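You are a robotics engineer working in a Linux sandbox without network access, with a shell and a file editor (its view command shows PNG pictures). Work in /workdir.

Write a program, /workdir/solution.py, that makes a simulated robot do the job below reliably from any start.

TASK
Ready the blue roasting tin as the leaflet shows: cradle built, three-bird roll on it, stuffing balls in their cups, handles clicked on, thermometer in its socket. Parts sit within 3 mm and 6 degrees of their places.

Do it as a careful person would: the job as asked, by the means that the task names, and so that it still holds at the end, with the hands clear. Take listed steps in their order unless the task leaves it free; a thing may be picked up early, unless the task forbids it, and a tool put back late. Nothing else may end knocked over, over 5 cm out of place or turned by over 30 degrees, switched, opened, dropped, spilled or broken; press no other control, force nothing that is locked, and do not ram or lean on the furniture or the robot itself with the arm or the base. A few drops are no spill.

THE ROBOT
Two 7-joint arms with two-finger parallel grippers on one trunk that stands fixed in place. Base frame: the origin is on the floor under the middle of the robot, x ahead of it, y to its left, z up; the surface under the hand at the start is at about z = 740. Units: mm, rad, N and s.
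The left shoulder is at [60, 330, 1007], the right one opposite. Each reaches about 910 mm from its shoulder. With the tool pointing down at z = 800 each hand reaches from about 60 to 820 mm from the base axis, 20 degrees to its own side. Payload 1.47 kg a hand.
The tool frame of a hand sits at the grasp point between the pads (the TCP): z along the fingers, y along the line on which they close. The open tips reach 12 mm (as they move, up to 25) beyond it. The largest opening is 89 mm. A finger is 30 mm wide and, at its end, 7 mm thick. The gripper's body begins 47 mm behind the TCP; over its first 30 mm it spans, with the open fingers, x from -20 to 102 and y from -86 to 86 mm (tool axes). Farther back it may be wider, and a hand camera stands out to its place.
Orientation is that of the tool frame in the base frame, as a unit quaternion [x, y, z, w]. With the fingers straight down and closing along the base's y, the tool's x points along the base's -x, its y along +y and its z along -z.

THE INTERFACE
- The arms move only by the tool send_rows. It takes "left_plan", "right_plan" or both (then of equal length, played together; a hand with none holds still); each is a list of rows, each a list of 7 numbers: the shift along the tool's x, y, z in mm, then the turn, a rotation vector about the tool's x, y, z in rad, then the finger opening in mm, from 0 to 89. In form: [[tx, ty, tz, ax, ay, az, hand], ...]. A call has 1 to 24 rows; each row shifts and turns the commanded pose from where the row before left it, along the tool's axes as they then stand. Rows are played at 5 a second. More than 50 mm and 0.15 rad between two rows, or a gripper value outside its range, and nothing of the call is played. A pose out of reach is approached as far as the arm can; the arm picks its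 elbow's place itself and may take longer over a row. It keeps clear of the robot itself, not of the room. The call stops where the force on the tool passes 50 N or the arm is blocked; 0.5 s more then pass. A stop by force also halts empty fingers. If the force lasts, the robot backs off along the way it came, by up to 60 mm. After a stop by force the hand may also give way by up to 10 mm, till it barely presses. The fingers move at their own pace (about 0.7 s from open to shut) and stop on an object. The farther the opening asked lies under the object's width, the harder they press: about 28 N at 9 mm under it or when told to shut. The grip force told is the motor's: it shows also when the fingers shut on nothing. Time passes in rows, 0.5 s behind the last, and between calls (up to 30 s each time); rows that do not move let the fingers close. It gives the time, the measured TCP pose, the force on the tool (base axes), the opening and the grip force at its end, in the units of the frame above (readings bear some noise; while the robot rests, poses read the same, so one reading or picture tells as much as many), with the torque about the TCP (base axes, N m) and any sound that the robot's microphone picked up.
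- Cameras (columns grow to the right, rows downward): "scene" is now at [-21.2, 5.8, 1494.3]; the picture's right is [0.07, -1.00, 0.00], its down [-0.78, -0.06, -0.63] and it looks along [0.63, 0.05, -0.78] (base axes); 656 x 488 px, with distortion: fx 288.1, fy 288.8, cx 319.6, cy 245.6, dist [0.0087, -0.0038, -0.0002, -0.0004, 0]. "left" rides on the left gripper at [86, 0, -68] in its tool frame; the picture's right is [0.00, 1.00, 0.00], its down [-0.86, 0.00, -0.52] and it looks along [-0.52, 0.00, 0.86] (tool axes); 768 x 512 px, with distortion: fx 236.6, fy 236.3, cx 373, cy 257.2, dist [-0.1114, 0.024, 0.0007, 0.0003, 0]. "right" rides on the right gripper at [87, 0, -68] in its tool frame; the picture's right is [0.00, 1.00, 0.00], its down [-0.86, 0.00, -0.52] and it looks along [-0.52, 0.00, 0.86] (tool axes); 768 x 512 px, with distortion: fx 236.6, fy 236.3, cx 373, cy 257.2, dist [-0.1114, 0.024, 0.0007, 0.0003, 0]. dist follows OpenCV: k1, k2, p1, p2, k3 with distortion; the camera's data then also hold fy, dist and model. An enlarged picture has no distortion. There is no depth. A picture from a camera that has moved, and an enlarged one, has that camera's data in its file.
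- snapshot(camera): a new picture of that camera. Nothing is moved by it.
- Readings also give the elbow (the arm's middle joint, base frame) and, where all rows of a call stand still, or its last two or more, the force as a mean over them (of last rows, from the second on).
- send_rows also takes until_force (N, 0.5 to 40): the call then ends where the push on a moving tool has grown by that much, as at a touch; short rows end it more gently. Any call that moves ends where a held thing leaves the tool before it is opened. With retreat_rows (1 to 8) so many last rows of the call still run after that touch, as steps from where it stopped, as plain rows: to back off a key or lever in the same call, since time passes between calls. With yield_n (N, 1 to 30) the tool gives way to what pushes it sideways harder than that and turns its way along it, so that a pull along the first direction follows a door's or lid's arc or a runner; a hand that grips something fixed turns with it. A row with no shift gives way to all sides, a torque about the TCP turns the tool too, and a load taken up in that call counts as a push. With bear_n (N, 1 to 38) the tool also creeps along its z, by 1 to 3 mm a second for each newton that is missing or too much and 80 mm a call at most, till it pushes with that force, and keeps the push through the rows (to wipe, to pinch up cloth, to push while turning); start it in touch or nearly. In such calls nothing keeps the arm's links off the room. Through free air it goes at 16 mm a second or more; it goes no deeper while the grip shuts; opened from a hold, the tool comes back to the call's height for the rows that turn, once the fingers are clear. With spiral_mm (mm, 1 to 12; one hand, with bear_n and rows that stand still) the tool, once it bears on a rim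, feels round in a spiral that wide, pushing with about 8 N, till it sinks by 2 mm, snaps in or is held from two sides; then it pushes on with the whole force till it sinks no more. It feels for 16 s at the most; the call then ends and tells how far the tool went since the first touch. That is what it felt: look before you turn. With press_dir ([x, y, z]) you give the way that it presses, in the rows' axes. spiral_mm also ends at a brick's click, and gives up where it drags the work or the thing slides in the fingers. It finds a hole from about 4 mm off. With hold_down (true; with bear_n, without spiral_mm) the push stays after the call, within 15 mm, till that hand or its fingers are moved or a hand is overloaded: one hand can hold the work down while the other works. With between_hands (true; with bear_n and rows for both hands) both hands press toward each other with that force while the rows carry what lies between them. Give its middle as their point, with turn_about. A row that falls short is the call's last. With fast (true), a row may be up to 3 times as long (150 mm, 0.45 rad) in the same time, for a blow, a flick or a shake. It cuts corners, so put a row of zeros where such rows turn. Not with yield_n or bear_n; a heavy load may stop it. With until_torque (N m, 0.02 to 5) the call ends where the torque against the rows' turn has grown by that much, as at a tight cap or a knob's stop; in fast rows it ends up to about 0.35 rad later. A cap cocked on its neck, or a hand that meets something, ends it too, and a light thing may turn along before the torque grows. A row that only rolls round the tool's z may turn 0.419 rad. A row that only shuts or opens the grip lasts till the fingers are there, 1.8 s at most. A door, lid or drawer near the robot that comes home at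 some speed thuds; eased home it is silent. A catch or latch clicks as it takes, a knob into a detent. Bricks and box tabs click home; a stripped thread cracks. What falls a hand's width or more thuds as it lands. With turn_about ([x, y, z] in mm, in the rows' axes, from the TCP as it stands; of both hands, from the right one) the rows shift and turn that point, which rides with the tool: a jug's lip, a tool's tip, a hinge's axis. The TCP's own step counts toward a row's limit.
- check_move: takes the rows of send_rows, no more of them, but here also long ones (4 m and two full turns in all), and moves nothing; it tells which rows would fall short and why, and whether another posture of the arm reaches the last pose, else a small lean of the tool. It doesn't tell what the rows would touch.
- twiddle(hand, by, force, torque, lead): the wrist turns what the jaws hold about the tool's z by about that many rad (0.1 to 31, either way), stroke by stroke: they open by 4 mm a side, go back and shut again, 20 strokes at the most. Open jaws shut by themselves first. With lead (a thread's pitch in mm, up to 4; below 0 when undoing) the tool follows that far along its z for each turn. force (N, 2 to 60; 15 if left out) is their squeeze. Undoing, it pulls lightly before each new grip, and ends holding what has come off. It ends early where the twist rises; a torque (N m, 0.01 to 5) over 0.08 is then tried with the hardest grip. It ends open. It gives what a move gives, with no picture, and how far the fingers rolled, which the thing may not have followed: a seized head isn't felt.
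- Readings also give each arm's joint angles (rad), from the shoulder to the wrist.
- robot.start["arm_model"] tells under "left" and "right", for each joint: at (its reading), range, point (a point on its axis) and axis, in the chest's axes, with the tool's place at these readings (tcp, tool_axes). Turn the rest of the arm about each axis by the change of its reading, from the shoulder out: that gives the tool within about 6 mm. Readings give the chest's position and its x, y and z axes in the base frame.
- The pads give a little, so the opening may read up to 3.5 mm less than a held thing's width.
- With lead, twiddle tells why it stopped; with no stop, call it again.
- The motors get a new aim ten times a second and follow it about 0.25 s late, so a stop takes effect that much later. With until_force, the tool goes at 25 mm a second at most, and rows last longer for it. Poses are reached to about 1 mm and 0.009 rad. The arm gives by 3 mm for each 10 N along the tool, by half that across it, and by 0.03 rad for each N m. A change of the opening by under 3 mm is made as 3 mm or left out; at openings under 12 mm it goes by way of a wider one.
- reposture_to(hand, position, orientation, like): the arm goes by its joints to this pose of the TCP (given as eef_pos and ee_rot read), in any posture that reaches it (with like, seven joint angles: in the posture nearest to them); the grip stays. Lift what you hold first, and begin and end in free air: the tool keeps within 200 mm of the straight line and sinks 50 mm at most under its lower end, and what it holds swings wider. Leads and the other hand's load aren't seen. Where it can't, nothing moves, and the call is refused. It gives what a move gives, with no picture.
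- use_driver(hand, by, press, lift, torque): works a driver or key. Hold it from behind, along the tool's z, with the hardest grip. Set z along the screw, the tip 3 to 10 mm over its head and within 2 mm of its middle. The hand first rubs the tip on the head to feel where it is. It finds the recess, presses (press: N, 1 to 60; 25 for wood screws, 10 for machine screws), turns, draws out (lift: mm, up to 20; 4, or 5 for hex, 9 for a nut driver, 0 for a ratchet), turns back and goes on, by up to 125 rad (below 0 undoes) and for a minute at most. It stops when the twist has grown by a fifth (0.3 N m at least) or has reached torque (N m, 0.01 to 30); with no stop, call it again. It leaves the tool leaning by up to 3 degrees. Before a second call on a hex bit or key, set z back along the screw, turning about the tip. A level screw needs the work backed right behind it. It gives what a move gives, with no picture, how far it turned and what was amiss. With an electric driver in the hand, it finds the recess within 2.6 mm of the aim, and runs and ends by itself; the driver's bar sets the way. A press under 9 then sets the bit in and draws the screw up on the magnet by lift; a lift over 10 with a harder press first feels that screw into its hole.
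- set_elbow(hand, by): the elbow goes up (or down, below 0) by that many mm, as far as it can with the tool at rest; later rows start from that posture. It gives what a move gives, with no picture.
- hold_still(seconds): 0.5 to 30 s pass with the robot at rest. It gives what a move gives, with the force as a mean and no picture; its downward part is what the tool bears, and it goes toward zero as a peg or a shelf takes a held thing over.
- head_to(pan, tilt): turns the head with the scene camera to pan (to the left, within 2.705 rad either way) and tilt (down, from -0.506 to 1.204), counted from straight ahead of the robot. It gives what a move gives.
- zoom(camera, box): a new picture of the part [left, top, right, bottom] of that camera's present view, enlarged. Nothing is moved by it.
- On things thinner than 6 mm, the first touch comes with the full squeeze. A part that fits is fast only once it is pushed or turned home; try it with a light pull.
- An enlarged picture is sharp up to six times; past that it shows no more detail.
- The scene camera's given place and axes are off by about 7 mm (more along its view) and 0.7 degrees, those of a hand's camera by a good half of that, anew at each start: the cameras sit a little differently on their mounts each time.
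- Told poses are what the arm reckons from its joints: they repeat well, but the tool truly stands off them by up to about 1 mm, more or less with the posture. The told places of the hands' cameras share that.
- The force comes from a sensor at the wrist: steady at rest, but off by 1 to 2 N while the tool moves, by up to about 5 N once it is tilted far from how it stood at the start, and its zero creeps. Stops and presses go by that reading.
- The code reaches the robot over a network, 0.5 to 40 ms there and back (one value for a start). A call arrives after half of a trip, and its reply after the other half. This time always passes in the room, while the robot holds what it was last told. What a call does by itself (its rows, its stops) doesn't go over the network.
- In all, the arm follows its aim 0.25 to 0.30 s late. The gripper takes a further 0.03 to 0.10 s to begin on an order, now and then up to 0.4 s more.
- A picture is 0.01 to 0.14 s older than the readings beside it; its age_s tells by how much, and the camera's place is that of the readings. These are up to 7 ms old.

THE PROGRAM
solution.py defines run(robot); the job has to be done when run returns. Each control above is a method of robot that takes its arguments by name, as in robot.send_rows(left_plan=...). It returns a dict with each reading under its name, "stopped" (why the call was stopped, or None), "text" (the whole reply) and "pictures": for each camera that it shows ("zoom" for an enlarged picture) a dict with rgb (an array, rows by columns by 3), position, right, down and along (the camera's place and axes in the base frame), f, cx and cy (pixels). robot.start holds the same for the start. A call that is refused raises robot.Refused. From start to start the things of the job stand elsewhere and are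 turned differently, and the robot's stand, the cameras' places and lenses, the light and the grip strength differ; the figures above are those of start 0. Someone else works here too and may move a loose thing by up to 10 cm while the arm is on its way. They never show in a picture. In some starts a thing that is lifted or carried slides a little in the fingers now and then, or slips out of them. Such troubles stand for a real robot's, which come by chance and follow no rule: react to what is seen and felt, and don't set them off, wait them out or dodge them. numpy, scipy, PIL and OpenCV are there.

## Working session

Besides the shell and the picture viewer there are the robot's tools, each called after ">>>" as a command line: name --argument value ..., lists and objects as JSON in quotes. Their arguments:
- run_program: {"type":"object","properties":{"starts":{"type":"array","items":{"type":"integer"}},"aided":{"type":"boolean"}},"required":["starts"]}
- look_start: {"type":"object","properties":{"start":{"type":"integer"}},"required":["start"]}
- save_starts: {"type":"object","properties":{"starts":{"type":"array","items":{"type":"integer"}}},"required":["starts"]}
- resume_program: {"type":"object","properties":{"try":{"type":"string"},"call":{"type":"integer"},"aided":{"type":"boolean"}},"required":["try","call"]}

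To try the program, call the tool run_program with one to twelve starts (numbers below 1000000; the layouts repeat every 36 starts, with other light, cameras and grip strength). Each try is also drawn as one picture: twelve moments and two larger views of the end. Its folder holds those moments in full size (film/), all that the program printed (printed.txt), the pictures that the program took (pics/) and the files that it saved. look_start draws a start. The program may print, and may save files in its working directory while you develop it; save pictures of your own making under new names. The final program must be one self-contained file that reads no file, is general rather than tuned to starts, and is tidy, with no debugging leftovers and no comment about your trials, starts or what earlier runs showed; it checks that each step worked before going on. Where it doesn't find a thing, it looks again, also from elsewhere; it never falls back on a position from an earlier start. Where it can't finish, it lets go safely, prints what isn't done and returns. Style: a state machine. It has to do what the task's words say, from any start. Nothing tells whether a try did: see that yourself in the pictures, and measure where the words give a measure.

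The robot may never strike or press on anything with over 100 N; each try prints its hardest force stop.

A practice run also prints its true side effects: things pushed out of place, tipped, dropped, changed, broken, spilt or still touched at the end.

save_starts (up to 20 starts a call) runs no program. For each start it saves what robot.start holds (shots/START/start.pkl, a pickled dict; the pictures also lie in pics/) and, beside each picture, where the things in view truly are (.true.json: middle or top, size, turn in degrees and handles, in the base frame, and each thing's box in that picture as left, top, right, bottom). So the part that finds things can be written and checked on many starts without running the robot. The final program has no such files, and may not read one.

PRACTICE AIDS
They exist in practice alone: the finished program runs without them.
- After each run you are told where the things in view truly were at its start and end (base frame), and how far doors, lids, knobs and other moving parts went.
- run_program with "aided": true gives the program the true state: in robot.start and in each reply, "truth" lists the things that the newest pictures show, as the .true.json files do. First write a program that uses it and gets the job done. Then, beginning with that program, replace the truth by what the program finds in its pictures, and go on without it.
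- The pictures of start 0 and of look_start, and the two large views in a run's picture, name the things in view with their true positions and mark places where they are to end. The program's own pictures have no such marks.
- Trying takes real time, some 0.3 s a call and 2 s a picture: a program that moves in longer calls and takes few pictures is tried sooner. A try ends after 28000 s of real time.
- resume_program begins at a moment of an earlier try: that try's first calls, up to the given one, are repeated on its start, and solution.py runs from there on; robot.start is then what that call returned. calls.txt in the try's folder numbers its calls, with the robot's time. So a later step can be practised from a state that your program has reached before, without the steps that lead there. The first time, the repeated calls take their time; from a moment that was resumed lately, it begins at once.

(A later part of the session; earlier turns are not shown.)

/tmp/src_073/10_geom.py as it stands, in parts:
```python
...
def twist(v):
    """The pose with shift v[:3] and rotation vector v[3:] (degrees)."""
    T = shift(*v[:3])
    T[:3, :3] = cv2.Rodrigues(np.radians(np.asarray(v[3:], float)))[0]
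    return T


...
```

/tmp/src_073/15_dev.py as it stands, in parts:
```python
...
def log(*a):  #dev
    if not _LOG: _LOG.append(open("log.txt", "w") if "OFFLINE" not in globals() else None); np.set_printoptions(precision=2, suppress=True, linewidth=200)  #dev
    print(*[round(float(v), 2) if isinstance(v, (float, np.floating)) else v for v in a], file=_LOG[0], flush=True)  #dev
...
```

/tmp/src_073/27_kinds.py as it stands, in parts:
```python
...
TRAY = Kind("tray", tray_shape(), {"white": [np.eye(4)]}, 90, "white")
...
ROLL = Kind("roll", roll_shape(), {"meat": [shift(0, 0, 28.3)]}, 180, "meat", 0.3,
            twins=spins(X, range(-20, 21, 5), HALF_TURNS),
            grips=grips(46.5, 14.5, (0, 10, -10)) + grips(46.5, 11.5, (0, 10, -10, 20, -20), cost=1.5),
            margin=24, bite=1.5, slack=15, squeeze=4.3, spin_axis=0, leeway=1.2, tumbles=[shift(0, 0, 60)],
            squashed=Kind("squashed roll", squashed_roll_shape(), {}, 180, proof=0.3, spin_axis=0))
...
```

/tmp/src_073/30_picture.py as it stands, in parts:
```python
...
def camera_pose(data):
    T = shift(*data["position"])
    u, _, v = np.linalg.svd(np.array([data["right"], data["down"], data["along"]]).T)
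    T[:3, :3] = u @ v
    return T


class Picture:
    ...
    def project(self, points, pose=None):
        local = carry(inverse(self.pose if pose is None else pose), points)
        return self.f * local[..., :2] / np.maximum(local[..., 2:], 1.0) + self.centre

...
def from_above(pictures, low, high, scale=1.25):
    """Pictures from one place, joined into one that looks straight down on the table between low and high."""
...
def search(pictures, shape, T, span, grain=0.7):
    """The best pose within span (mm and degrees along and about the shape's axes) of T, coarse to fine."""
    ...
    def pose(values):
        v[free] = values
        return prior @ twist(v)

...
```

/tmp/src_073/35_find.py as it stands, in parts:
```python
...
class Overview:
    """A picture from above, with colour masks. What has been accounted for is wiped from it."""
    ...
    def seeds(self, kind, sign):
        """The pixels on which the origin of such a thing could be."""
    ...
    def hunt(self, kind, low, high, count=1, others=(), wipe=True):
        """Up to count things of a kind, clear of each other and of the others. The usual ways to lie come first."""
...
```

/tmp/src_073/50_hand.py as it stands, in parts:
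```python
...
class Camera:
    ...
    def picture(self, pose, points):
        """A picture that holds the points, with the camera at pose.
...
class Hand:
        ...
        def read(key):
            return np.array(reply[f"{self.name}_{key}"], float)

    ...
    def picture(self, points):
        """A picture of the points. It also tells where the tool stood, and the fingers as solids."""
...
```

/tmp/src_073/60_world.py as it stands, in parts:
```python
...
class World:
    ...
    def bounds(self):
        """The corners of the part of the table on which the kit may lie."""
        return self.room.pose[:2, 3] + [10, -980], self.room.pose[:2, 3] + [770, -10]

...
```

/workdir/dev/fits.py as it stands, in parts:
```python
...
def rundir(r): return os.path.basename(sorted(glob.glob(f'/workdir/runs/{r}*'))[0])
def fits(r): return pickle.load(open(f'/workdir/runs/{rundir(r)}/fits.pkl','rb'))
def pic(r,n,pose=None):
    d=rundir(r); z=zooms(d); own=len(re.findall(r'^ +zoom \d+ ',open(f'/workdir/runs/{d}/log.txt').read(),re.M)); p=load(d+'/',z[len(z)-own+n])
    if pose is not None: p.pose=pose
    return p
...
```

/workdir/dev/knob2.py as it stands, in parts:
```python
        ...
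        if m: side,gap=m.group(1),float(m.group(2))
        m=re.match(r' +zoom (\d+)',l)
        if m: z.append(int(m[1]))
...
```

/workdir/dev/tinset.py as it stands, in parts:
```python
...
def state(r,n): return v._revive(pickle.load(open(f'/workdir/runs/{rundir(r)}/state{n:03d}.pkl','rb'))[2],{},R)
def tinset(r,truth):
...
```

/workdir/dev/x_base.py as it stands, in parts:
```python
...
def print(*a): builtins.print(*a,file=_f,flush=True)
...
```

```bash
cd /workdir && cat src/50_hand.py src/25_parts.py; cat dev/ed.py
```

```text
# ---------------------------------------------------------------- cameras and hands

class Camera:
    """Takes enlarged pictures; mount corrects the camera's told pose."""

    def __init__(self, robot, name):
        self.robot, self.name = robot, name
        self.lens = robot.start["pictures"][name]
        self.mount = np.eye(4)

    def picture(self, pose, points):
        """A picture that holds the points, with the camera at pose.

        The place told with a picture stands a little off the arm's readings, so the one derived from these is kept."""
        size = np.array(self.lens["rgb"].shape[1::-1])
        local = carry(inverse(pose @ self.mount), points)
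        plane = (local[:, :2] / np.maximum(local[:, 2:], 10)).clip(-1.6, 1.6)
        square = (plane ** 2).sum(1, keepdims=True).clip(0, 2.5)
        k1, k2 = self.lens.get("dist", (0, 0))[:2]
        pixels = self.lens["f"] * plane * (1 + k1 * square + k2 * square ** 2) + [self.lens["cx"], self.lens["cy"]]
        low, high = pixels.min(0).clip(0, size), pixels.max(0).clip(0, size)
        half = size * np.clip(((high - low) / size).max(), 1 / 6, 0.98) / 2
        middle = ((low + high) / 2).clip(half, size - half)
        box = [int(v) for v in np.r_[middle - half, middle + half]]
        data = self.robot.zoom(camera=self.name, box=box)["pictures"]["zoom"]
        picture = Picture(dict(data, position=pose[:3, 3]), self.mount)
        _CALLS[1] += 1; picture.number = _CALLS[1] - 1; _CALLS[0] += 1; log("    zoom", picture.number, box)  #dev
        return picture


def paced(path, speed):
    """One pose a row along the path; fast moves ease in and out."""
    steps = np.array([untwist(inverse(A) @ B) for A, B in zip(path, path[1:])])
    lengths = np.maximum(np.linalg.norm(steps[:, :3], axis=1), 5.5 * np.linalg.norm(steps[:, 3:], axis=1)) + 1e-6
    marks = np.r_[0, np.cumsum(lengths)]
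    pace = np.ones(int(np.ceil(marks[-1] * 5 / speed)))
    if speed > 60 and marks[-1] > 8:
        pace = np.r_[0.25, 0.6, pace[1:], 0.6, 0.25]
    poses = []
    for mark in np.cumsum(pace) / pace.sum() * marks[-1]:
        k = min(np.searchsorted(marks, mark), len(steps)) - 1
        poses.append(path[k] @ twist(steps[k] * (mark - marks[k]) / lengths[k]))
    return poses


class Hand:
    """One arm with its gripper and camera. aim is the commanded pose, pose the measured one.

    rest is out of the head's view of the table. The arm gets there by its joints from gate, where the upper arm stands
    upright, which keeps the elbow off the wall. failures are poses at which something went wrong. tip is where the fingers truly stand in the
    told tool frame, and bias is how far off this arm reckons the tin."""

    def __init__(self, robot, name):
        self.robot, self.name = robot, name
        self.side = 1 if name == "left" else -1
        self.camera, self.tip = Camera(robot, name), np.eye(4)
        self.note(robot.start)
        self.aim, self.opening = self.pose, min(self.gap, 89.0)
        self.parked, self.failures, self.bias = False, [], np.eye(4)
        self.camera_on_tool = inverse(self.pose) @ camera_pose(self.camera.lens)
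        self.rest = tool_pose(parking_place(self.side), 0)
        self.gate = tool_pose((520, 200 * self.side, 1100), 0)

    def note(self, reply):
        def read(key):
            return np.array(reply[f"{self.name}_{key}"], float)

        told = shift(*read("eef_pos"))
        told[:3, :3] = Rotation.from_quat(read("ee_rot")).as_matrix()
        self.pose = told @ self.tip
        self.force, self.torque, self.joints = read("ft_force"), read("wrist_torque"), read("joint angles")
        self.gap, self.squeeze, self.elbow = float(read("finger_gap")), float(read("gripper_force")), read("elbow")
        self.stopped = reply["stopped"]
        self.snapped = any(line.startswith("heard") and "snap" in line for line in reply["text"].splitlines())
        log_reply(self, reply)  #dev

    def move_tip(self, by):
        self.tip, self.pose, self.aim = self.tip @ by, self.pose @ by, self.aim @ by
        self.camera_on_tool = inverse(by) @ self.camera_on_tool

    def play(self, poses, **options):
        """Passes through the poses, one a row. False if the move was cut short."""
        for first in range(0, len(poses), 24):
            path = [self.aim, *poses[first:first + 24]]
            steps = [untwist(inverse(A) @ B) for A, B in zip(path, path[1:])]
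            told = (untwist(self.tip @ twist(step) @ inverse(self.tip)) for step in steps)
            rows = [[*step[:3].tolist(), *np.radians(step[3:]).tolist(), float(self.opening)] for step in told]
            log("play", len(rows), options)  #dev
            self.aim = path[-1]  #dev
            self.note(self.robot.send_rows(**{self.name + "_plan": rows}, **options))
            self.aim = path[-1]
            if self.stopped:
                passed = (A @ twist(step * share) for A, step in zip(path, steps) for share in np.linspace(0, 1, 21))
                self.aim = min(passed, key=lambda T: sum(apart(T, self.pose)))
            if self.stopped or "until_force" not in options:
                self.track()
            if self.stopped:
                return False
        return True

    def track(self):
        """Rows are relative, so aim can drift from what the arm is really told: this keeps it near the measured pose."""
        error = untwist(inverse(self.aim) @ self.pose).reshape(2, 3)
        excess = (np.linalg.norm(error, axis=1, keepdims=True) - [[1.0], [0.55]]).clip(0)
        self.aim = self.aim @ twist((unit(error) * excess).ravel())

    def follow(self, legs, speed=200.0, **options):
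        """Moves along the legs (lists of poses) at up to speed, in mm/s."""
        poses = [self.aim]
        for leg in legs:
            poses += paced([poses[-1], *leg], speed)
        return self.play(poses[1:] + poses[-1:] * (not options), **options)

    def go(self, T, speed=120.0, **options):
        return self.follow([[T]], speed, **options)

    def feel(self, T, speed, force):
        """Moves to T, unless it meets something first. True if it did."""
        speed = max(speed, apart(self.aim, T)[0] / 4.6)
        return not self.go(T, speed, until_force=force)

    def press(self, force):
        """Pushes straight down in short steps till something snaps or the force is reached, and eases off again.

        The arm gives outward as it pushes, so the aim is drawn in to match. True if something snapped."""
        aim, start, free, snapped = self.aim, self.pose[:3, 3], self.force, False
        outward = unit((start - shoulder(self.side))[:2])
        for _ in range(16):
            if snapped or self.force[2] - free[2] > force:
                break
            aside = 0.3 * (self.force - free)[:2] - 0.5 * (self.pose[:3, 3] - start)[:2] - 0.75 * outward
            self.play([shift(*aside, -2.5) @ self.aim], until_force=40)
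            snapped = self.snapped
        self.follow([[raised(aim, self.pose[2, 3] - start[2])]], 30, until_force=40)
        return snapped

    def settle(self, T, within=0.25):
        """Goes to T and corrects what the arm falls short by sideways."""
        self.go(T, 60)
        for _ in range(4):
            error = T[:2, 3] - self.pose[:2, 3]
            if np.linalg.norm(error) > within:
                self.go(shift(*0.8 * error) @ self.aim)

    def open_to(self, opening):
        self.opening = float(np.clip(opening, 0, 89))
        self.play([self.aim])

    def pinch(self, opening, squeeze):
        """Shuts the fingers on something soft, a little farther each time, till they hold it steadily with that squeeze."""
        for _ in range(5):
            self.open_to(opening)
            for _ in range(4):
                gap, force = self.gap, self.squeeze
                if self.play([self.aim]) and abs(self.gap - gap) < 0.6 and abs(self.squeeze - force) < 1.6:
                    break
            if self.squeeze > squeeze:
                break
            self.open_to(opening + 3.5)
            opening -= 1.1

    def swing_to(self, T):
        """Goes to T by the joints, into the elbow-up posture."""
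        try:
            self.note(self.robot.reposture_to(hand=self.name, position=(T @ inverse(self.tip))[:3, 3].tolist(),
                                              orientation=Rotation.from_matrix(T[:3, :3]).as_quat().tolist(),
                                              like=posture(self.side, T)[0].tolist()))
        except self.robot.Refused as refusal:
            log("REFUSED", refusal)  #dev
            return False
        self.aim = self.pose if self.stopped else T
        return not self.stopped

    def raise_elbow(self, room):
        """Brings the elbow back up if it has drifted too far for an arm with that much room."""
        if np.linalg.norm(self.elbow - posture(self.side, self.aim)[1]) > np.clip(room - 20, 22, 70):
            log("elbow", room)  #dev
            self.swing_to(self.aim)

    def picture(self, points):
        """A picture of the points. It also tells where the tool stood, and the fingers as solids."""
        picture = self.camera.picture(self.pose @ self.camera_on_tool, points)
        picture.tool = picture.told @ inverse(self.camera_on_tool)
        fingers = Shape(mesh=100.0)
        for (low, high), k in itertools.product(finger_boxes(self.gap), (1, -1)):
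            fingers.box(low * [1, k, 1], high * [1, k, 1])
        picture.screens = picture.fingers = list(fingers.solids_at(picture.tool))
        return picture


# ---------------------------------------------------------------- the kit, measured in mm

TABLE = 740.0
ALONG_X = axes_pose((0, 0, 0), Y, X)
HALF_TURNS = [np.eye(4), turn(Z, 180)]
CUPS = [(x, y) for x in (-99, -33, 33, 99) for y in (-85.7, 85.7)]
NOTCHES = [(0, 25.4), (21, 35.9), (-21, 35.9), (41.8, 42.0), (-41.8, 42.0)]
SLOT_X, SOCKET_X, TIN_FLOOR = 95.0, 129.3, 4.0


def tin_shape():
    """Origin on the table under the middle, x toward the thermometer's socket."""
    s = Shape(3.0)
    for radius, (k, (x, y)) in itertools.product((15, 12), enumerate([(135, 95), (95, 135)] * 2)):
        corner = turn(Z, 90 * k) @ shift(x, y)
        s.circle(radius, 28.85, corner, 0, 90).line([(radius, 0, 28.85), (radius, -2 * y, 28.85)], corner)
    for k in (1, -1):
        s.box((-147, k * 107, 0), (147, k * 110, 28.6)).box((k * 147, -107, 0), (k * 150, 107, 28.6))
    for x, y in CUPS:
        s.circle(17.55, 9, shift(x, y)).circle(14.6, 9, shift(x, y))
    s.skin = np.r_[s.skin, s.points]
    for x, k in itertools.product((SLOT_X, -SLOT_X), (1, -1)):
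        at = shift(x) @ np.diag([1.0, k, 1.0, 1.0])
        s.line([(-3.35, 58.25, 22.8), (3.35, 58.25, 22.8)], at)
        for j in (1, -1):
            s.box((x + j * 3.35, k * 29.85, 3), (x + j * 7.75, k * 62.5, 19.8))
            s.box((x + j * 5.4, k * 29.85, 3), (x + j * 7.75, k * 62.5, 22.8))
            s.line([(j * 5.4, 58.25, 22.8), (j * 5.4, 29.85, 22.8), (j * 7.75, 29.85, 22.8), (j * 7.75, 62.5, 22.8),
                    (0, 62.5, 22.8)], at)
            s.line([(j * 3.35, 58.25, 19.8), (j * 3.35, 29.85, 19.8)], at)
    s.cylinder(9.6, 3, 34.2, shift(SOCKET_X), rims=())
    return s.circle(8.5, 36, shift(SOCKET_X)).circle(4.3, 34.2, shift(SOCKET_X))


def frame_shape():
    """Origin in the middle of the lower edge, x across the plate."""
    s = Shape(2.0)
    half = [(57.8, 0), (57.8, 75.2), (47.85, 75.2), (46.05, 38.7), (37.5, 38.7), (37.5, 44.1), (34.75, 48.3),
            (28.15, 48.3), (25.4, 44.1), (25.4, 32.6), (16.6, 32.6), (16.6, 38.05), (13.85, 42.25), (7.2, 42.25),
            (4.45, 38.05), (4.45, 22.1)]
    s.extrusion(half + [(-y, z) for y, z in half[::-1]], -3, 3, ALONG_X).box((-3, -57.8, 0), (3, 57.8, 22.1))
    for k in (1, -1):
        for y0, y1, z in ((4.45, 57.8, 32.6), (25.4, 57.8, 38.7), (4.45, 16.6, 38.05), (25.4, 37.5, 44.1),
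                          (7.2, 13.85, 42.25), (28.15, 34.75, 48.3), (47.85, 57.8, 75.2)):
            s.box((-3, k * y0, 22), (3, k * y1, z))
        s.cylinder(3, 75.2, 86, shift(0, k * 53), rims=(1,)).circle(2, 87, shift(0, k * 53))
    return s


def rod_shape():
    s = Shape(3.0).cylinder(3.25, -101.4, 101.4, ALONG_X, rims=())
    s.spacing = 1.0
    return s.cylinder(5.9, 102, 108.3, ALONG_X).cylinder(5.9, -108.3, -102, ALONG_X)


def handle_shape():
    s = Shape(3.0).box((-66, -9, -7.5), (66, 9, 7.5), edges=True)
    s.spacing = 1.0
    for x, z in itertools.product((53, -53), (7.5, -7.5)):
        s.circle(3.3, z, shift(x))
    return s


def thermometer_shape():
    """Origin in the middle of the head, the stem along -z."""
    return Shape(2.0).cylinder(19.5, -5.7, 5.7).circle(17.7, 6.7).cylinder(4, -63, -5.7, rims=(0,))


def stand_shape():
    return Shape(2.0).cylinder(28, 0, 5).cylinder(11, 5, 33).circle(4.4, 32)


def roll_shape():
    s = Shape(3.0).cylinder(28.9, -66, 66, ALONG_X, rims=()).cylinder(25.5, -73, 73, ALONG_X, rims=())
    s.rounds, s.solids[0, :, 3] = s.rounds[s.rounds[:, 6] > 28], s.solids[0, :, 3] - 1
    for x, side in itertools.product((-54.8, -27.4, 0, 27.4, 54.8), (0.9, -0.9)):
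        s.circle(28.8, x + side, ALONG_X)
    return s.cylinder(23.8, -77.5, -73, ALONG_X, rims=(0,)).cylinder(23.8, 73, 77.5, ALONG_X, rims=(1,))


def squashed_roll_shape():
    s, section = Shape(3.0), np.diag([1, 0.85, 1.0, 1]) @ ALONG_X
    for x, radius in ((-77.5, 22.3), (-55, 28.3), (-27.5, 28.3), (0, 28.3), (27.5, 28.3), (55, 28.3), (77.5, 22.3)):
        s.circle(radius, x, section)
    a = np.radians(np.arange(12) * 30)
    return s.prism(np.c_[24 * np.cos(a), 28 * np.sin(a)], -70, 70, ALONG_X)


def tray_shape():
    s = Shape(4.0)
    for k in (1, -1):
        s.line([(-100, k * 119, 11), (100, k * 119, 11)]).line([(k * 119, -100, 11), (k * 119, 100, 11)])
    s.skin = np.r_[s.points, s.points * [0.96, 0.96, 0.8]]
    return s


def rack_shape(half, rail, height):
    """A plate with two rails along y."""
    s = Shape(4.0).box((-half[0], -half[1], 0), (*half, 7.5), edges=True)
    for k in (1, -1):
        s.box((k * rail[0], -half[1], 7), (k * rail[1], half[1], height))
    return s


def leaflet_shape():
    """Origin in the middle of the lower edge; the board leans back toward +x."""
    board = Shape(5.0, 12.0).box((0, -210, 0), (1, 210, 305), turn(Y, 17.5), edges=True)
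    return board.line([(0, -200, 9), (0, 200, 9)], turn(Y, 17.5))


def fingers_shape():
    """The edges of the fully open fingers that the hand's own camera sees, in the tool frame."""
    s = Shape(1.0)
    for ends, k in itertools.product((((15, 46.7, 10.3), (15, 50.6, 10.3)), ((12, 44.7, 10.8), (-12, 44.7, 10.8)),
                                      ((15, 52, 11), (15, 52, -1)), ((15, 44.3, 8), (15, 44.3, -24)),
                                      ((9, 57.35, 0), (9, 57.55, -22))), (1, -1)):
        s.line(np.multiply(ends, (1, k, 1)))
    return s


def room_shape():
    """Origin on the table's near left corner; its skin is the side wall with the window sill, and the back wall."""
    s = Shape(6.0).line([(0, -900, 0), (0, 0, 0), (807, 0, 0), (807, -200, 0)])
    s.skin = (Shape(mesh=16.0).prism([(-400, 0), (807, 0), (807, 0.1)], 0, 640).box((-400, -68, 225), (365, 0, 255))
              .prism([(807, 0), (807, -1000), (807.1, 0)], 0, 400)).skin
    return s


def sub(f,a,b,n=1):
    f='/workdir/src/'+f if not f.startswith('/') else f
    import glob
    f=glob.glob(f+'*')[0]
    s=open(f).read(); assert s.count(a)>=1,(f,a)
    assert n!=1 or s.count(a)==1,('ambiguous',f,a)
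    open(f,'w').write(s.replace(a,b))
def block(f,start,end,new):
    import glob
    f=glob.glob('/workdir/src/'+f+'*')[0]
    s=open(f).read(); assert s.count(start)==1,(f,start,s.count(start)); i=s.index(start); j=s.index(end,i+len(start)) if end else len(s)
    open(f,'w').write(s[:i]+new+s[j:])
```

```bash
cd /workdir && cat dev/rollperiod.py; cat dev/tinset.py; cat dev/fits.py; cat src/30_picture.py
```

```text
import sys; sys.path.insert(0,'/workdir/dev')
from fits import *
for d in sorted(sum((glob.glob(f'/workdir/runs/{a}_*') for a in sys.argv[1:]),[])):
    r=os.path.basename(d)
    try: F=[f for f in fits(r) if f[0]=='roll' and len(f[1])==2]
    except Exception as e: continue
    if not F: continue
    name,nums,poses,T,proof=F[0]
    try: ps=[pic(r,n,p) for n,p in zip(nums,poses)]
    except Exception as e: print(r,e); continue
    out=[]
    for k in (0,1,-1):
        S,p=ROLL.locate(ps,T@shift(27.4*k),level_span(T,10,6,3,1)); out.append('%+.0f:%.2f'%((inverse(T)@S)[0,3],p))
    print(r,'%.2f'%proof,*out,flush=True)
import sys; sys.path.insert(0,'/workdir/dev')
from fits import *
class R: start={}
def state(r,n): return v._revive(pickle.load(open(f'/workdir/runs/{rundir(r)}/state{n:03d}.pkl','rb'))[2],{},R)
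def tinset(r,truth):
    L=open(f'/workdir/runs/{rundir(r)}/log.txt').read().split('\n'); F=[f for f in fits(r) if f[0]=='tin']; k=-1; out=[]; cp=None; st=''
    for l in L:
        if l.startswith('== '): st=l[3:]
        if l.startswith('checkpoint'): cp=int(l.split()[1])
        m=re.match(r' +([lr]) t .* gap ([\d.]+)',l)
        if m: side,gap=m.group(1),float(m.group(2))
        if l.startswith('  fit tin'):
            k+=1
            if st not in('CARRY','CHECK'): continue
            job=state(r,cp+(st=='CHECK')); h=[h for h in job.hands if h.name[0]==side][0]
            p=pic(r,F[k][1][0],F[k][2][0]); p.tool=p.told@inverse(h.camera_on_tool)
            fingers=Shape(mesh=100.0)
            for (low,high),s in itertools.product(finger_boxes(gap),(1,-1)): fingers.box(low*[1,s,1],high*[1,s,1])
            p.fingers=list(fingers.solids_at(p.tool)); job.world.move_tin(truth)
            job.world.shade([p],job.world.tin,job.held if st=='CARRY' else None); p.number=F[k][1][0]; p.fields={}
            out.append((r,side,st,len(job.world.placed),p.number,p.pose,p.screens,[(t.kind.name,t.pose) for t in job.world.placed]))
    return out
if __name__=='__main__':
    T=flat(665,60,740,-90)
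    S=tinset('011',T)+tinset('015',T); pickle.dump(S,open('/workdir/dev/tinset.pkl','wb')); print(len(S))
import sys; sys.path.insert(0,'/workdir/dev')
import v; v.log=lambda *a:None
from v import *
import os,re
KINDS={k.name:k for k in (TIN,FRAME,ROD,ROLL,BALL,HANDLE,THERMOMETER,STAND,TRAY,ROLL.squashed)}
def rundir(r): return os.path.basename(sorted(glob.glob(f'/workdir/runs/{r}*'))[0])
def fits(r): return pickle.load(open(f'/workdir/runs/{rundir(r)}/fits.pkl','rb'))
def pic(r,n,pose=None):
    d=rundir(r); z=zooms(d); own=len(re.findall(r'^ +zoom \d+ ',open(f'/workdir/runs/{d}/log.txt').read(),re.M)); p=load(d+'/',z[len(z)-own+n])
    if pose is not None: p.pose=pose
    return p
if __name__=='__main__':
    # fits.py RUN W COLS zoomnumbers...
    r=sys.argv[1]; F=fits(r); ims=[]
    for a in sys.argv[4:]:
        n=int(a.rstrip('x')); items=[]; p=pic(r,n)
        for name,nums,poses,T,proof in F:
            if n in nums: p.pose=poses[nums.index(n)]; items.append((KINDS[name].shape,T))
        im=draw(p,[] if a.endswith('x') else items[-3:],max(1,int(sys.argv[2])/768),0.75); cv2.putText(im,a,(5,25),0,0.8,(255,255,255),2); ims.append(cv2.resize(im,(int(sys.argv[2]),int(sys.argv[2])*2//3),interpolation=cv2.INTER_AREA))
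    if os.path.exists('/workdir/m1.png'): os.remove('/workdir/m1.png')
    sheet(ims,int(sys.argv[3]))
# ---------------------------------------------------------------- pictures and model fitting

def camera_pose(data):
    T = shift(*data["position"])
    u, _, v = np.linalg.svd(np.array([data["right"], data["down"], data["along"]]).T)
    T[:3, :3] = u @ v
    return T


class Picture:
    """An enlarged, undistorted picture. screens are solids (base frame) that may stand in the way."""

    def __init__(self, data, mount=np.eye(4)):
        self.rgb = np.ascontiguousarray(data["rgb"])
        self.told = camera_pose(data)
        self.pose = self.told @ mount
        self.f, self.centre = data["f"], np.array([data["cx"], data["cy"]])
        self.screens = self.fingers = []
        self.size = np.array(self.rgb.shape[1::-1])
        self.tone = cv2.GaussianBlur(np.log(self.rgb.astype(np.float32) + 25), (0, 0), 0.9)
        self.fields = {}

    @property
    def eye(self):
        return self.pose[:3, 3]

    def project(self, points, pose=None):
        local = carry(inverse(self.pose if pose is None else pose), points)
        return self.f * local[..., :2] / np.maximum(local[..., 2:], 1.0) + self.centre

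    def rays(self, pixels):
        pixels = (np.asarray(pixels, float) - self.centre) / self.f
        return unit(np.concatenate([pixels, np.ones_like(pixels[..., :1])], -1)) @ self.pose[:3, :3].T

    def at_height(self, pixels, z):
        rays = self.rays(pixels)
        return self.eye + rays * (z - self.eye[2]) / np.minimum(rays[..., 2:], -0.02)

    def scale(self, point):
        """Pixels per mm at a point."""
        return self.f / max((point - self.eye) @ self.pose[:3, 2], 10.0)

    def shows(self, pixels, border=4):
        return ((pixels >= border) & (pixels < self.size - border)).all(-1)

    def field(self, blur):
        """Edge direction as a doubled-angle complex number: 1 long on a clear edge, 0 on a plain surface."""
        blur = round(blur * 2) / 2
        if blur not in self.fields:
            if blur:
                field = cv2.GaussianBlur(self.field(0).view(np.float32).reshape(*self.size[::-1], 2), (0, 0), blur)
            else:
                gx, gy = (cv2.Sobel(self.tone, -1, *d, scale=0.125) for d in ((1, 0), (0, 1)))
                xx, yy, xy = (cv2.GaussianBlur((a * b).sum(2), (0, 0), 0.7) for a, b in ((gx, gx), (gy, gy), (gx, gy)))
                floor = 8 * np.median((xx + yy)[::4, ::4]) + 2e-4
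                field = np.dstack([xx - yy, 2 * xy]) / (xx + yy + floor)[..., None]
            self.fields[blur] = np.ascontiguousarray(field, np.float32).view(np.complex64)[..., 0]
        return self.fields[blur]

    def outline(self, shape, T, most=None, framed=True, screened=True):
        """The shape's edges that this picture shows: points (shape frame), pixels and normals."""
        eye = carry(inverse(T), self.eye)
        points, tangents = shape.edges(eye)
        pixels = self.project(carry(T, points))
        keep = (self.shows(pixels) | (not framed)) & (np.abs((unit(points - eye) * tangents).sum(1)) < 0.95)
        keep[keep] = ~hidden(points[keep], eye, shape.solids)
        keep[keep] = ~hidden(carry(T, points[keep]), self.eye, self.screens * screened, 1.0)
        index = np.flatnonzero(keep)
        if most and len(index) > most:
            index = index[np.linspace(0, len(index) - 1, most).astype(int)]
        along = unit(self.project(carry(T, points[index] + 0.2 * tangents[index])) - pixels[index])
        return points[index], pixels[index], along[:, ::-1] * [-1, 1]

    def without(self, things):
        """A copy that lacks the edges which these things account for."""
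        field, masks = self.field(0), np.zeros((12, *self.size[::-1]), np.uint8)
        for thing in things:
            _, pixels, normals = self.outline(thing.kind.shape, thing.pose)
            scale = self.scale(thing.pose[:3, 3])
            headings = np.rint(np.arctan2(normals[:, 1], normals[:, 0]) * 12 / np.pi).astype(int) % 12
            for pixel, along, heading in zip(pixels, 2 * scale * normals[:, ::-1] * [1, -1], headings):
                cv2.line(masks[heading], *np.rint([pixel - along, pixel + along]).astype(int).tolist(), 1, int(4 * scale) + 1)
        masks = masks | np.roll(masks, 1, 0) | np.roll(masks, -1, 0)
        headings = np.rint(np.angle(field) * 6 / np.pi).astype(int) % 12
        rest = copy.copy(self)
        rest.fields = {0: field * (np.take_along_axis(masks, headings[None], 0)[0] == 0)}
        return rest

    def agreement(self, pixels, normals, blur=0.0):
        """Per edge point: 1 where the picture has an edge in that direction, about 0 elsewhere."""
        u, v = np.moveaxis(np.clip(np.rint(pixels), 0, self.size - 1).astype(np.int32), -1, 0)
        return (self.field(blur)[v, u] * (normals[..., 0] - 1j * normals[..., 1]) ** 2).real * self.shows(pixels, 1)

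    def matches(self, shape, T, reach):
        """For each shown edge point, the picture's edge across it, at most reach pixels away."""
        points, pixels, normals = self.outline(shape, T)
        if not len(points):
            return points, pixels, normals, np.zeros(0)
        steps = np.arange(-int(reach) - 3, int(reach) + 3.01, 0.5)
        profile = 0
        for side in (-2, 0, 2):
            grid = ((pixels + side * normals[:, ::-1] * [1, -1])[:, None] + steps[:, None] * normals[:, None])
            profile = profile + cv2.remap(self.tone, grid.astype(np.float32), None, cv2.INTER_LINEAR,
                                          borderMode=cv2.BORDER_REPLICATE) / 3
        slope = np.linalg.norm(profile[:, 4:] - profile[:, :-4], axis=2) / 2
        steps = steps[3:-3]
        left, middle, right = slope[:, :-2], slope[:, 1:-1], slope[:, 2:]
        merit = np.sqrt(middle) * np.exp(-0.5 * (steps / reach) ** 2) * ((middle >= left) & (middle > right))
        row, best = np.arange(len(points)), merit.argmax(1)
        left, middle, right = left[row, best], middle[row, best], right[row, best]
        offset = steps[best] + 0.25 * (right - left) / np.maximum(2 * middle - left - right, 1e-6)
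        found = pixels + offset[:, None] * normals
        weight = self.agreement(found, normals).clip(0) * (merit[row, best] > 0)
        keep = weight > 0.15
        return points[keep], found[keep], normals[keep], weight[keep]


def from_above(pictures, low, high, scale=1.25):
    """Pictures from one place, joined into one that looks straight down on the table between low and high."""
    eye = pictures[0].eye
    data = dict(position=eye, right=-Y, down=-X, along=-Z, f=scale * (eye[2] - TABLE),
                cx=scale * (high[1] - eye[1]), cy=scale * (high[0] - eye[0]))
    size = (int(scale * (high[1] - low[1])), int(scale * (high[0] - low[0])))

    def lens(f, cx, cy):
        return np.array([[f, 0, cx], [0, f, cy], [0, 0, 1.0]])

    rays = camera_pose(data)[:3, :3] @ np.linalg.inv(lens(data["f"], data["cx"], data["cy"]))
    total = np.zeros((*size[::-1], 4), np.float32)
    for picture in pictures:
        across, down = (np.minimum(np.arange(n), np.arange(n)[::-1]).clip(2, 40) - 2 for n in picture.size)
        weight = (np.outer(down, across)[..., None] ** 2).astype(np.float32)
        layer = cv2.warpPerspective(np.dstack([picture.rgb * weight, weight]),
                                    lens(picture.f, *picture.centre) @ picture.pose[:3, :3].T @ rays, size,
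                                    flags=cv2.INTER_LINEAR | cv2.WARP_INVERSE_MAP)
        total += layer
    return Picture(dict(data, rgb=(total[..., :3] / np.maximum(total[..., 3:], 1e-3)).astype(np.uint8)))


def misfit(picture, match, T, camera=None):
    """Robust residuals (pixels) of matched edges for a pose of the shape, and of the camera."""
    points, pixels, normals, weight = match
    error = ((picture.project(carry(T, points), camera) - pixels) * normals).sum(1)
    return np.sign(error) * np.sqrt(weight * np.log1p(error ** 2))


def support(pictures, shape, T):
    """How much of the shape's outline the pictures bear out, from 0 to 1."""
    values = np.concatenate([p.agreement(*p.outline(shape, T)[1:]) for p in pictures])
    return values.sum() / (len(values) + 8)


def search(pictures, shape, T, span, grain=0.7):
    """The best pose within span (mm and degrees along and about the shape's axes) of T, coarse to fine."""
    span = np.array(span, float)
    random = np.random.default_rng(0)
    size = np.sqrt((shape.edges(carry(inverse(T), pictures[0].eye))[0] ** 2).mean(0))
    lever = np.r_[1, 1, 1, np.radians(np.sqrt((size ** 2).sum() - size ** 2)).clip(0.1)]
    views = [(p, *p.outline(shape, T, 260)) for p in pictures]
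    views = [view for view in views if len(view[1])]
    if not views:
        return T
    step = grain
    while np.prod(np.ceil(2 * span * lever / step).clip(1)) > 5000:
        step *= 1.15
    counts = np.ceil(2 * span * lever / step).clip(1).astype(int)
    trials = np.array(list(itertools.product(*[(np.arange(n) + 0.5) / n * 2 - 1 for n in counts]))) * span
    while True:
        turns = Rotation.from_rotvec(trials[:, 3:], degrees=True).as_matrix().astype(np.float32)
        score = 0
        for picture, points, _, normals in views:
            M = (inverse(picture.pose) @ T).astype(np.float32)
            local = points.astype(np.float32) @ (M[:3, :3] @ turns).transpose(0, 2, 1) + carry(M, trials[:, None, :3])
            pixels = picture.f * local[..., :2] / np.maximum(local[..., 2:], 1) + picture.centre
            blur = min(0.4 * step * picture.scale(T[:3, 3]), 14)
            score = score + picture.agreement(pixels, normals, blur).sum(1)
        best = trials[np.argsort(-score)[:30]]
        if step <= grain:
            return T @ twist(best[0])
        spread = np.minimum(0.8 * step / lever, span)
        trials = np.r_[best, (best[:, None] + random.uniform(-1, 1, (len(best), 40, 6)) * spread).reshape(-1, 6)]
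        step *= 0.55


def refine(pictures, shape, T, span, prior=None):
    """T fitted to the edges nearby; it stays near prior, the more so the smaller span is."""
    span = np.array(span, float)
    free = span > 0
    prior = T if prior is None else prior
    v = untwist(inverse(prior) @ T)

    def pose(values):
        v[free] = values
        return prior @ twist(v)

    for reach in (1.2, 0.8, 0.6):
        found = [(p, p.matches(shape, T, max(1.5, reach * p.scale(T[:3, 3])))) for p in pictures]
        result = least_squares(lambda values: np.concatenate(
            [misfit(p, m, pose(values)) for p, m in found] + [4 * values / span[free]]),
            v[free].copy(), method="lm", max_nfev=80, ftol=1e-4)
        T = pose(result.x)
    return T


def locate(pictures, shape, T, span, grain=0.7):
    """The pose near T that fits the pictures best, and its support."""
    T = refine(pictures, shape, search(pictures, shape, T, span, grain), span, T)
    return T, support(pictures, shape, T)
```

```bash
cd /workdir && cat dev/v.py | head -60; cat > dev/rollsurvey.py <<'EOF'
import sys; sys.path.insert(0,'/workdir/dev')
from fits import *
def overview(r):
    # the survey's pictures, with the calibrated mount
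    job=None
    import tinset
    job=tinset.state(r,2)
    ps=[pic(r,n) for n in range(15,21)]
    for p in ps: p.pose=camera_pose(job.scene.lens)@job.scene.mount if False else p.told@job.scene.mount
    return job,Overview(from_above(ps,(120,-560),(1000,700)))
if __name__=='__main__':
    ims=[]
    for r in sys.argv[1:]:
        job,view=overview(r)
        F=[f for f in fits(r) if f[0]=='roll']
        L=open(f'/workdir/runs/{rundir(r)}/log.txt').read()
        m=re.search(r'roll meat.*',L); print(r,m.group(0))
        m=re.search(r'tray white.*',L); print(m and m.group(0))
        tray=view.hunt(TRAY,*job.world.bounds(),wipe=False)[0]
        c=view.picture.project(tray.pose[:3,3]).astype(int)
        sl=np.s_[max(c[1]-190,0):c[1]+190,max(c[0]-190,0):c[0]+190]
        rgb=view.picture.rgb[sl].copy(); mk=view.masks['meat'][sl]; sd=view.seeds(ROLL,'meat')[sl]
        a=np.zeros_like(rgb); a[mk]=(128,128,128); a[sd]=(255,255,255)
        red,green,blue=np.moveaxis(cv2.GaussianBlur(view.picture.tone,(0,0),1.2),2,0)
        w=(red-blue)[sl]; w=np.clip((w-np.median((red-blue)[view.free]))*500+100,0,255).astype(np.uint8)
        ims.append(np.vstack([cv2.resize(x,(380,380)) for x in (rgb,a,np.dstack([w]*3))]))
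    cv2.imwrite('/workdir/m1.png',np.hstack(ims)[...,::-1])
EOF
python3 dev/rollsurvey.py 074_start34 073_start119 073_start121 073_start110
```

```text
import sys,glob,json,pickle,time
OFFLINE=1
sys.path.insert(0,'/workdir/dev')
for _f in sorted(glob.glob('/workdir/src/[0-8]*.py')): exec(compile(open(_f).read(),_f,'exec'))
from PIL import Image
np.set_printoptions(precision=2,suppress=True,linewidth=170)
def load(run,n,mount=np.eye(4)):
    f=glob.glob(f'/workdir/runs/{run}'+('' if run.endswith('/') else '*')+f'/pics/{n:03d}_*.png')[0]
    c=json.load(open(f[:-4]+'.json')); c['rgb']=np.array(Image.open(f).convert('RGB')); return Picture(c,mount)
def draw(p,items,s=1,gamma=1.0):
    im=cv2.resize(p.rgb,None,fx=s,fy=s,interpolation=cv2.INTER_CUBIC)
    if gamma!=1: im=(255*(im/255.)**gamma).astype(np.uint8)
    cols=[(255,255,0),(0,255,0),(255,0,255),(0,255,255)]
    for k,(sh,T) in enumerate(items):
        _,px,n=p.outline(sh,T)
        for (u,v),(a,b) in zip((px+0.5)*s-0.5,n):
            cv2.line(im,(int((u-1.2*b)*16),int((v+1.2*a)*16)),(int((u+1.2*b)*16),int((v-1.2*a)*16)),cols[k%4],1,cv2.LINE_AA,4)
    return im
def sheet(ims,cols=2,out='/workdir/m1.png',w=None):
    if w: ims=[cv2.resize(i,(w,w*2//3),interpolation=cv2.INTER_AREA) for i in ims]
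    ims=list(ims)
    while len(ims)%cols: ims.append(ims[0]*0)
    Image.fromarray(np.vstack([np.hstack(ims[k:k+cols]) for k in range(0,len(ims),cols)])).save(out)
def tri(obs):
    A=np.zeros((3,3));b=np.zeros(3); L=[(p.eye,p.rays(uv)) for p,uv in obs]
    for o,d in L:
        M=np.eye(3)-np.outer(d,d);A+=M;b+=M@o
    p=np.linalg.solve(A,b)
    return p,np.array([np.linalg.norm(np.cross(p-o,d)) for o,d in L])
def top(p,c,half,z,s=3):
    xs=np.arange(-half[0],half[0],1/s); ys=np.arange(half[1],-half[1],-1/s)
    G=np.stack([*np.meshgrid(xs,ys),np.full((len(ys),len(xs)),z)],-1)
    im=cv2.remap(p.rgb,p.project(carry(c,G)).astype(np.float32),None,cv2.INTER_CUBIC)
    for x in range(-int(half[0]//10)*10,int(half[0]),10):
        for y in range(-int(half[1]//10)*10,int(half[1]),10):
            cv2.circle(im,(int(round((x+half[0])*s)),int(round((half[1]-y)*s))),1 if (x%50 or y%50) else 3,(255,255,0),-1)
    return im
def zooms(d): return sorted(int(f.split('/')[-1].split('_')[0]) for f in glob.glob(f'/workdir/runs/{d}/pics/*_zoom.png'))
def overhead(k,run='008'):
    d=f'{run}_start{k}'
    return from_above([load(d+'/',n) for n in zooms(d)[:6]],(150,-560),(1000,700))
S8=[0,1,3,4,5,6,7,8,9,10]Traceback (most recent call last):
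  File "/workdir/dev/rollsurvey.py", line 14, in <module>
    job,view=overview(r)
             ~~~~~~~~^^^
  File "/workdir/dev/rollsurvey.py", line 7, in overview
    job=tinset.state(r,2)
  File "/workdir/dev/tinset.py", line 4, in state
    def state(r,n): return v._revive(pickle.load(open(f'/workdir/runs/{rundir(r)}/state{n:03d}.pkl','rb'))[2],{},R)
                                                 ~~~~^^^^^^^^^^^^^^^^^^^^^^^^^^^^^^^^^^^^^^^^^^^^^^^^^^^^
FileNotFoundError: [Errno 2] No such file or directory: '/workdir/runs/074_start34/state002.pkl'
```

```bash
cd /workdir && ls runs/074_start34 | grep -v "^state" ; ls runs/074_start34 | grep -c "^state"; ls runs/074_start34 | grep "^state" | head -3; grep -n "mount scene\|checkpoint" runs/074_start34/log.txt | head -5;  grep -n "mount scene\|checkpoint" runs/073_start119/log.txt | head -5
```

```text
calls.txt
film
film.png
log.txt
pics
printed.txt
solution.py
0
79:mount scene [  6.7   -7.4  -11.7   -0.27  -0.54  -0.23]
79:mount scene [ 2.35 -7.37  1.21  0.1   0.03  0.23]
113:checkpoint 0 call 47
136:checkpoint 1 call 58
139:checkpoint 2 call 58
177:checkpoint 3 call 72
```

```bash
cd /workdir && cat > dev/rollsurvey.py <<'EOF'
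import sys; sys.path.insert(0,'/workdir/dev')
from fits import *
def overview(r):
    L=open(f'/workdir/runs/{rundir(r)}/log.txt').read()
    mount=twist(np.array(re.search(r'mount scene \[(.*)\]',L).group(1).split(),float))
    n0=int(re.search(r'zoom (\d+)',L[L.index('== SURVEY'):]).group(1))
    ps=[pic(r,n) for n in range(n0,n0+6)]
    for p in ps: p.pose=p.told@mount
    return L,Overview(from_above(ps,(120,-560),(1000,700)))
B=(np.array([200,-450.]),np.array([950,600.]))
if __name__=='__main__':
    ims=[]
    for r in sys.argv[1:]:
        L,view=overview(r)
        m=re.search(r'roll meat.*',L); print(r,m.group(0))
        tray=view.hunt(TRAY,*B,wipe=False)[0]
        c=view.picture.project(tray.pose[:3,3]).astype(int)
        sl=np.s_[max(c[1]-190,0):c[1]+190,max(c[0]-190,0):c[0]+190]
        rgb=view.picture.rgb[sl].copy(); mk=view.masks['meat'][sl]; sd=view.seeds(ROLL,'meat')[sl]
        a=np.zeros_like(rgb); a[mk]=(128,128,128); a[sd]=(255,255,255)
        red,green,blue=np.moveaxis(cv2.GaussianBlur(view.picture.tone,(0,0),1.2),2,0)
        w=(red-blue)[sl]; w=np.clip((w-np.median((red-blue)[view.free]))*500+100,0,255).astype(np.uint8)
        ims.append(np.vstack([cv2.resize(x,(380,380)) for x in (rgb,a,np.dstack([w]*3))]))
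    cv2.imwrite('/workdir/m1.png',np.hstack(ims)[...,::-1])
EOF
python3 dev/rollsurvey.py 074_start34 073_start119 073_start121 073_start110
```

```text
Traceback (most recent call last):
  File "/workdir/dev/rollsurvey.py", line 14, in <module>
    L,view=overview(r)
           ~~~~~~~~^^^
  File "/workdir/dev/rollsurvey.py", line 6, in overview
    n0=int(re.search(r'zoom (\d+)',L[L.index('== SURVEY'):]).group(1))
                                     ~~~~~~~^^^^^^^^^^^^^
ValueError: substring not found
```

View /workdir/m1.png

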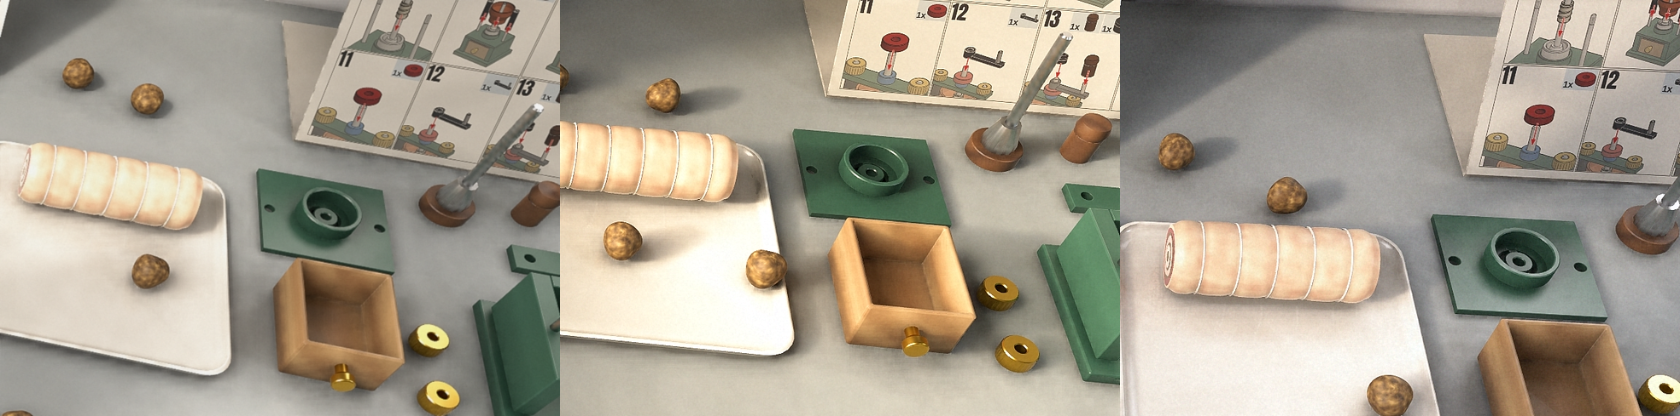

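```bash
cd /workdir && sed -i "s/    n0=int(re.search.*/    n0=int(re.search(r'zoom (\\\\d+)',L[L.index('mount scene'):]).group(1))/" dev/rollsurvey.py && python3 dev/rollsurvey.py 074_start34 073_start119 073_start121 073_start110
```

```text
074_start34 roll meat [0.23]
073_start119 roll meat [0.32, 0.16]
073_start121 roll meat [0.53]
073_start110 roll meat [0.57]
```

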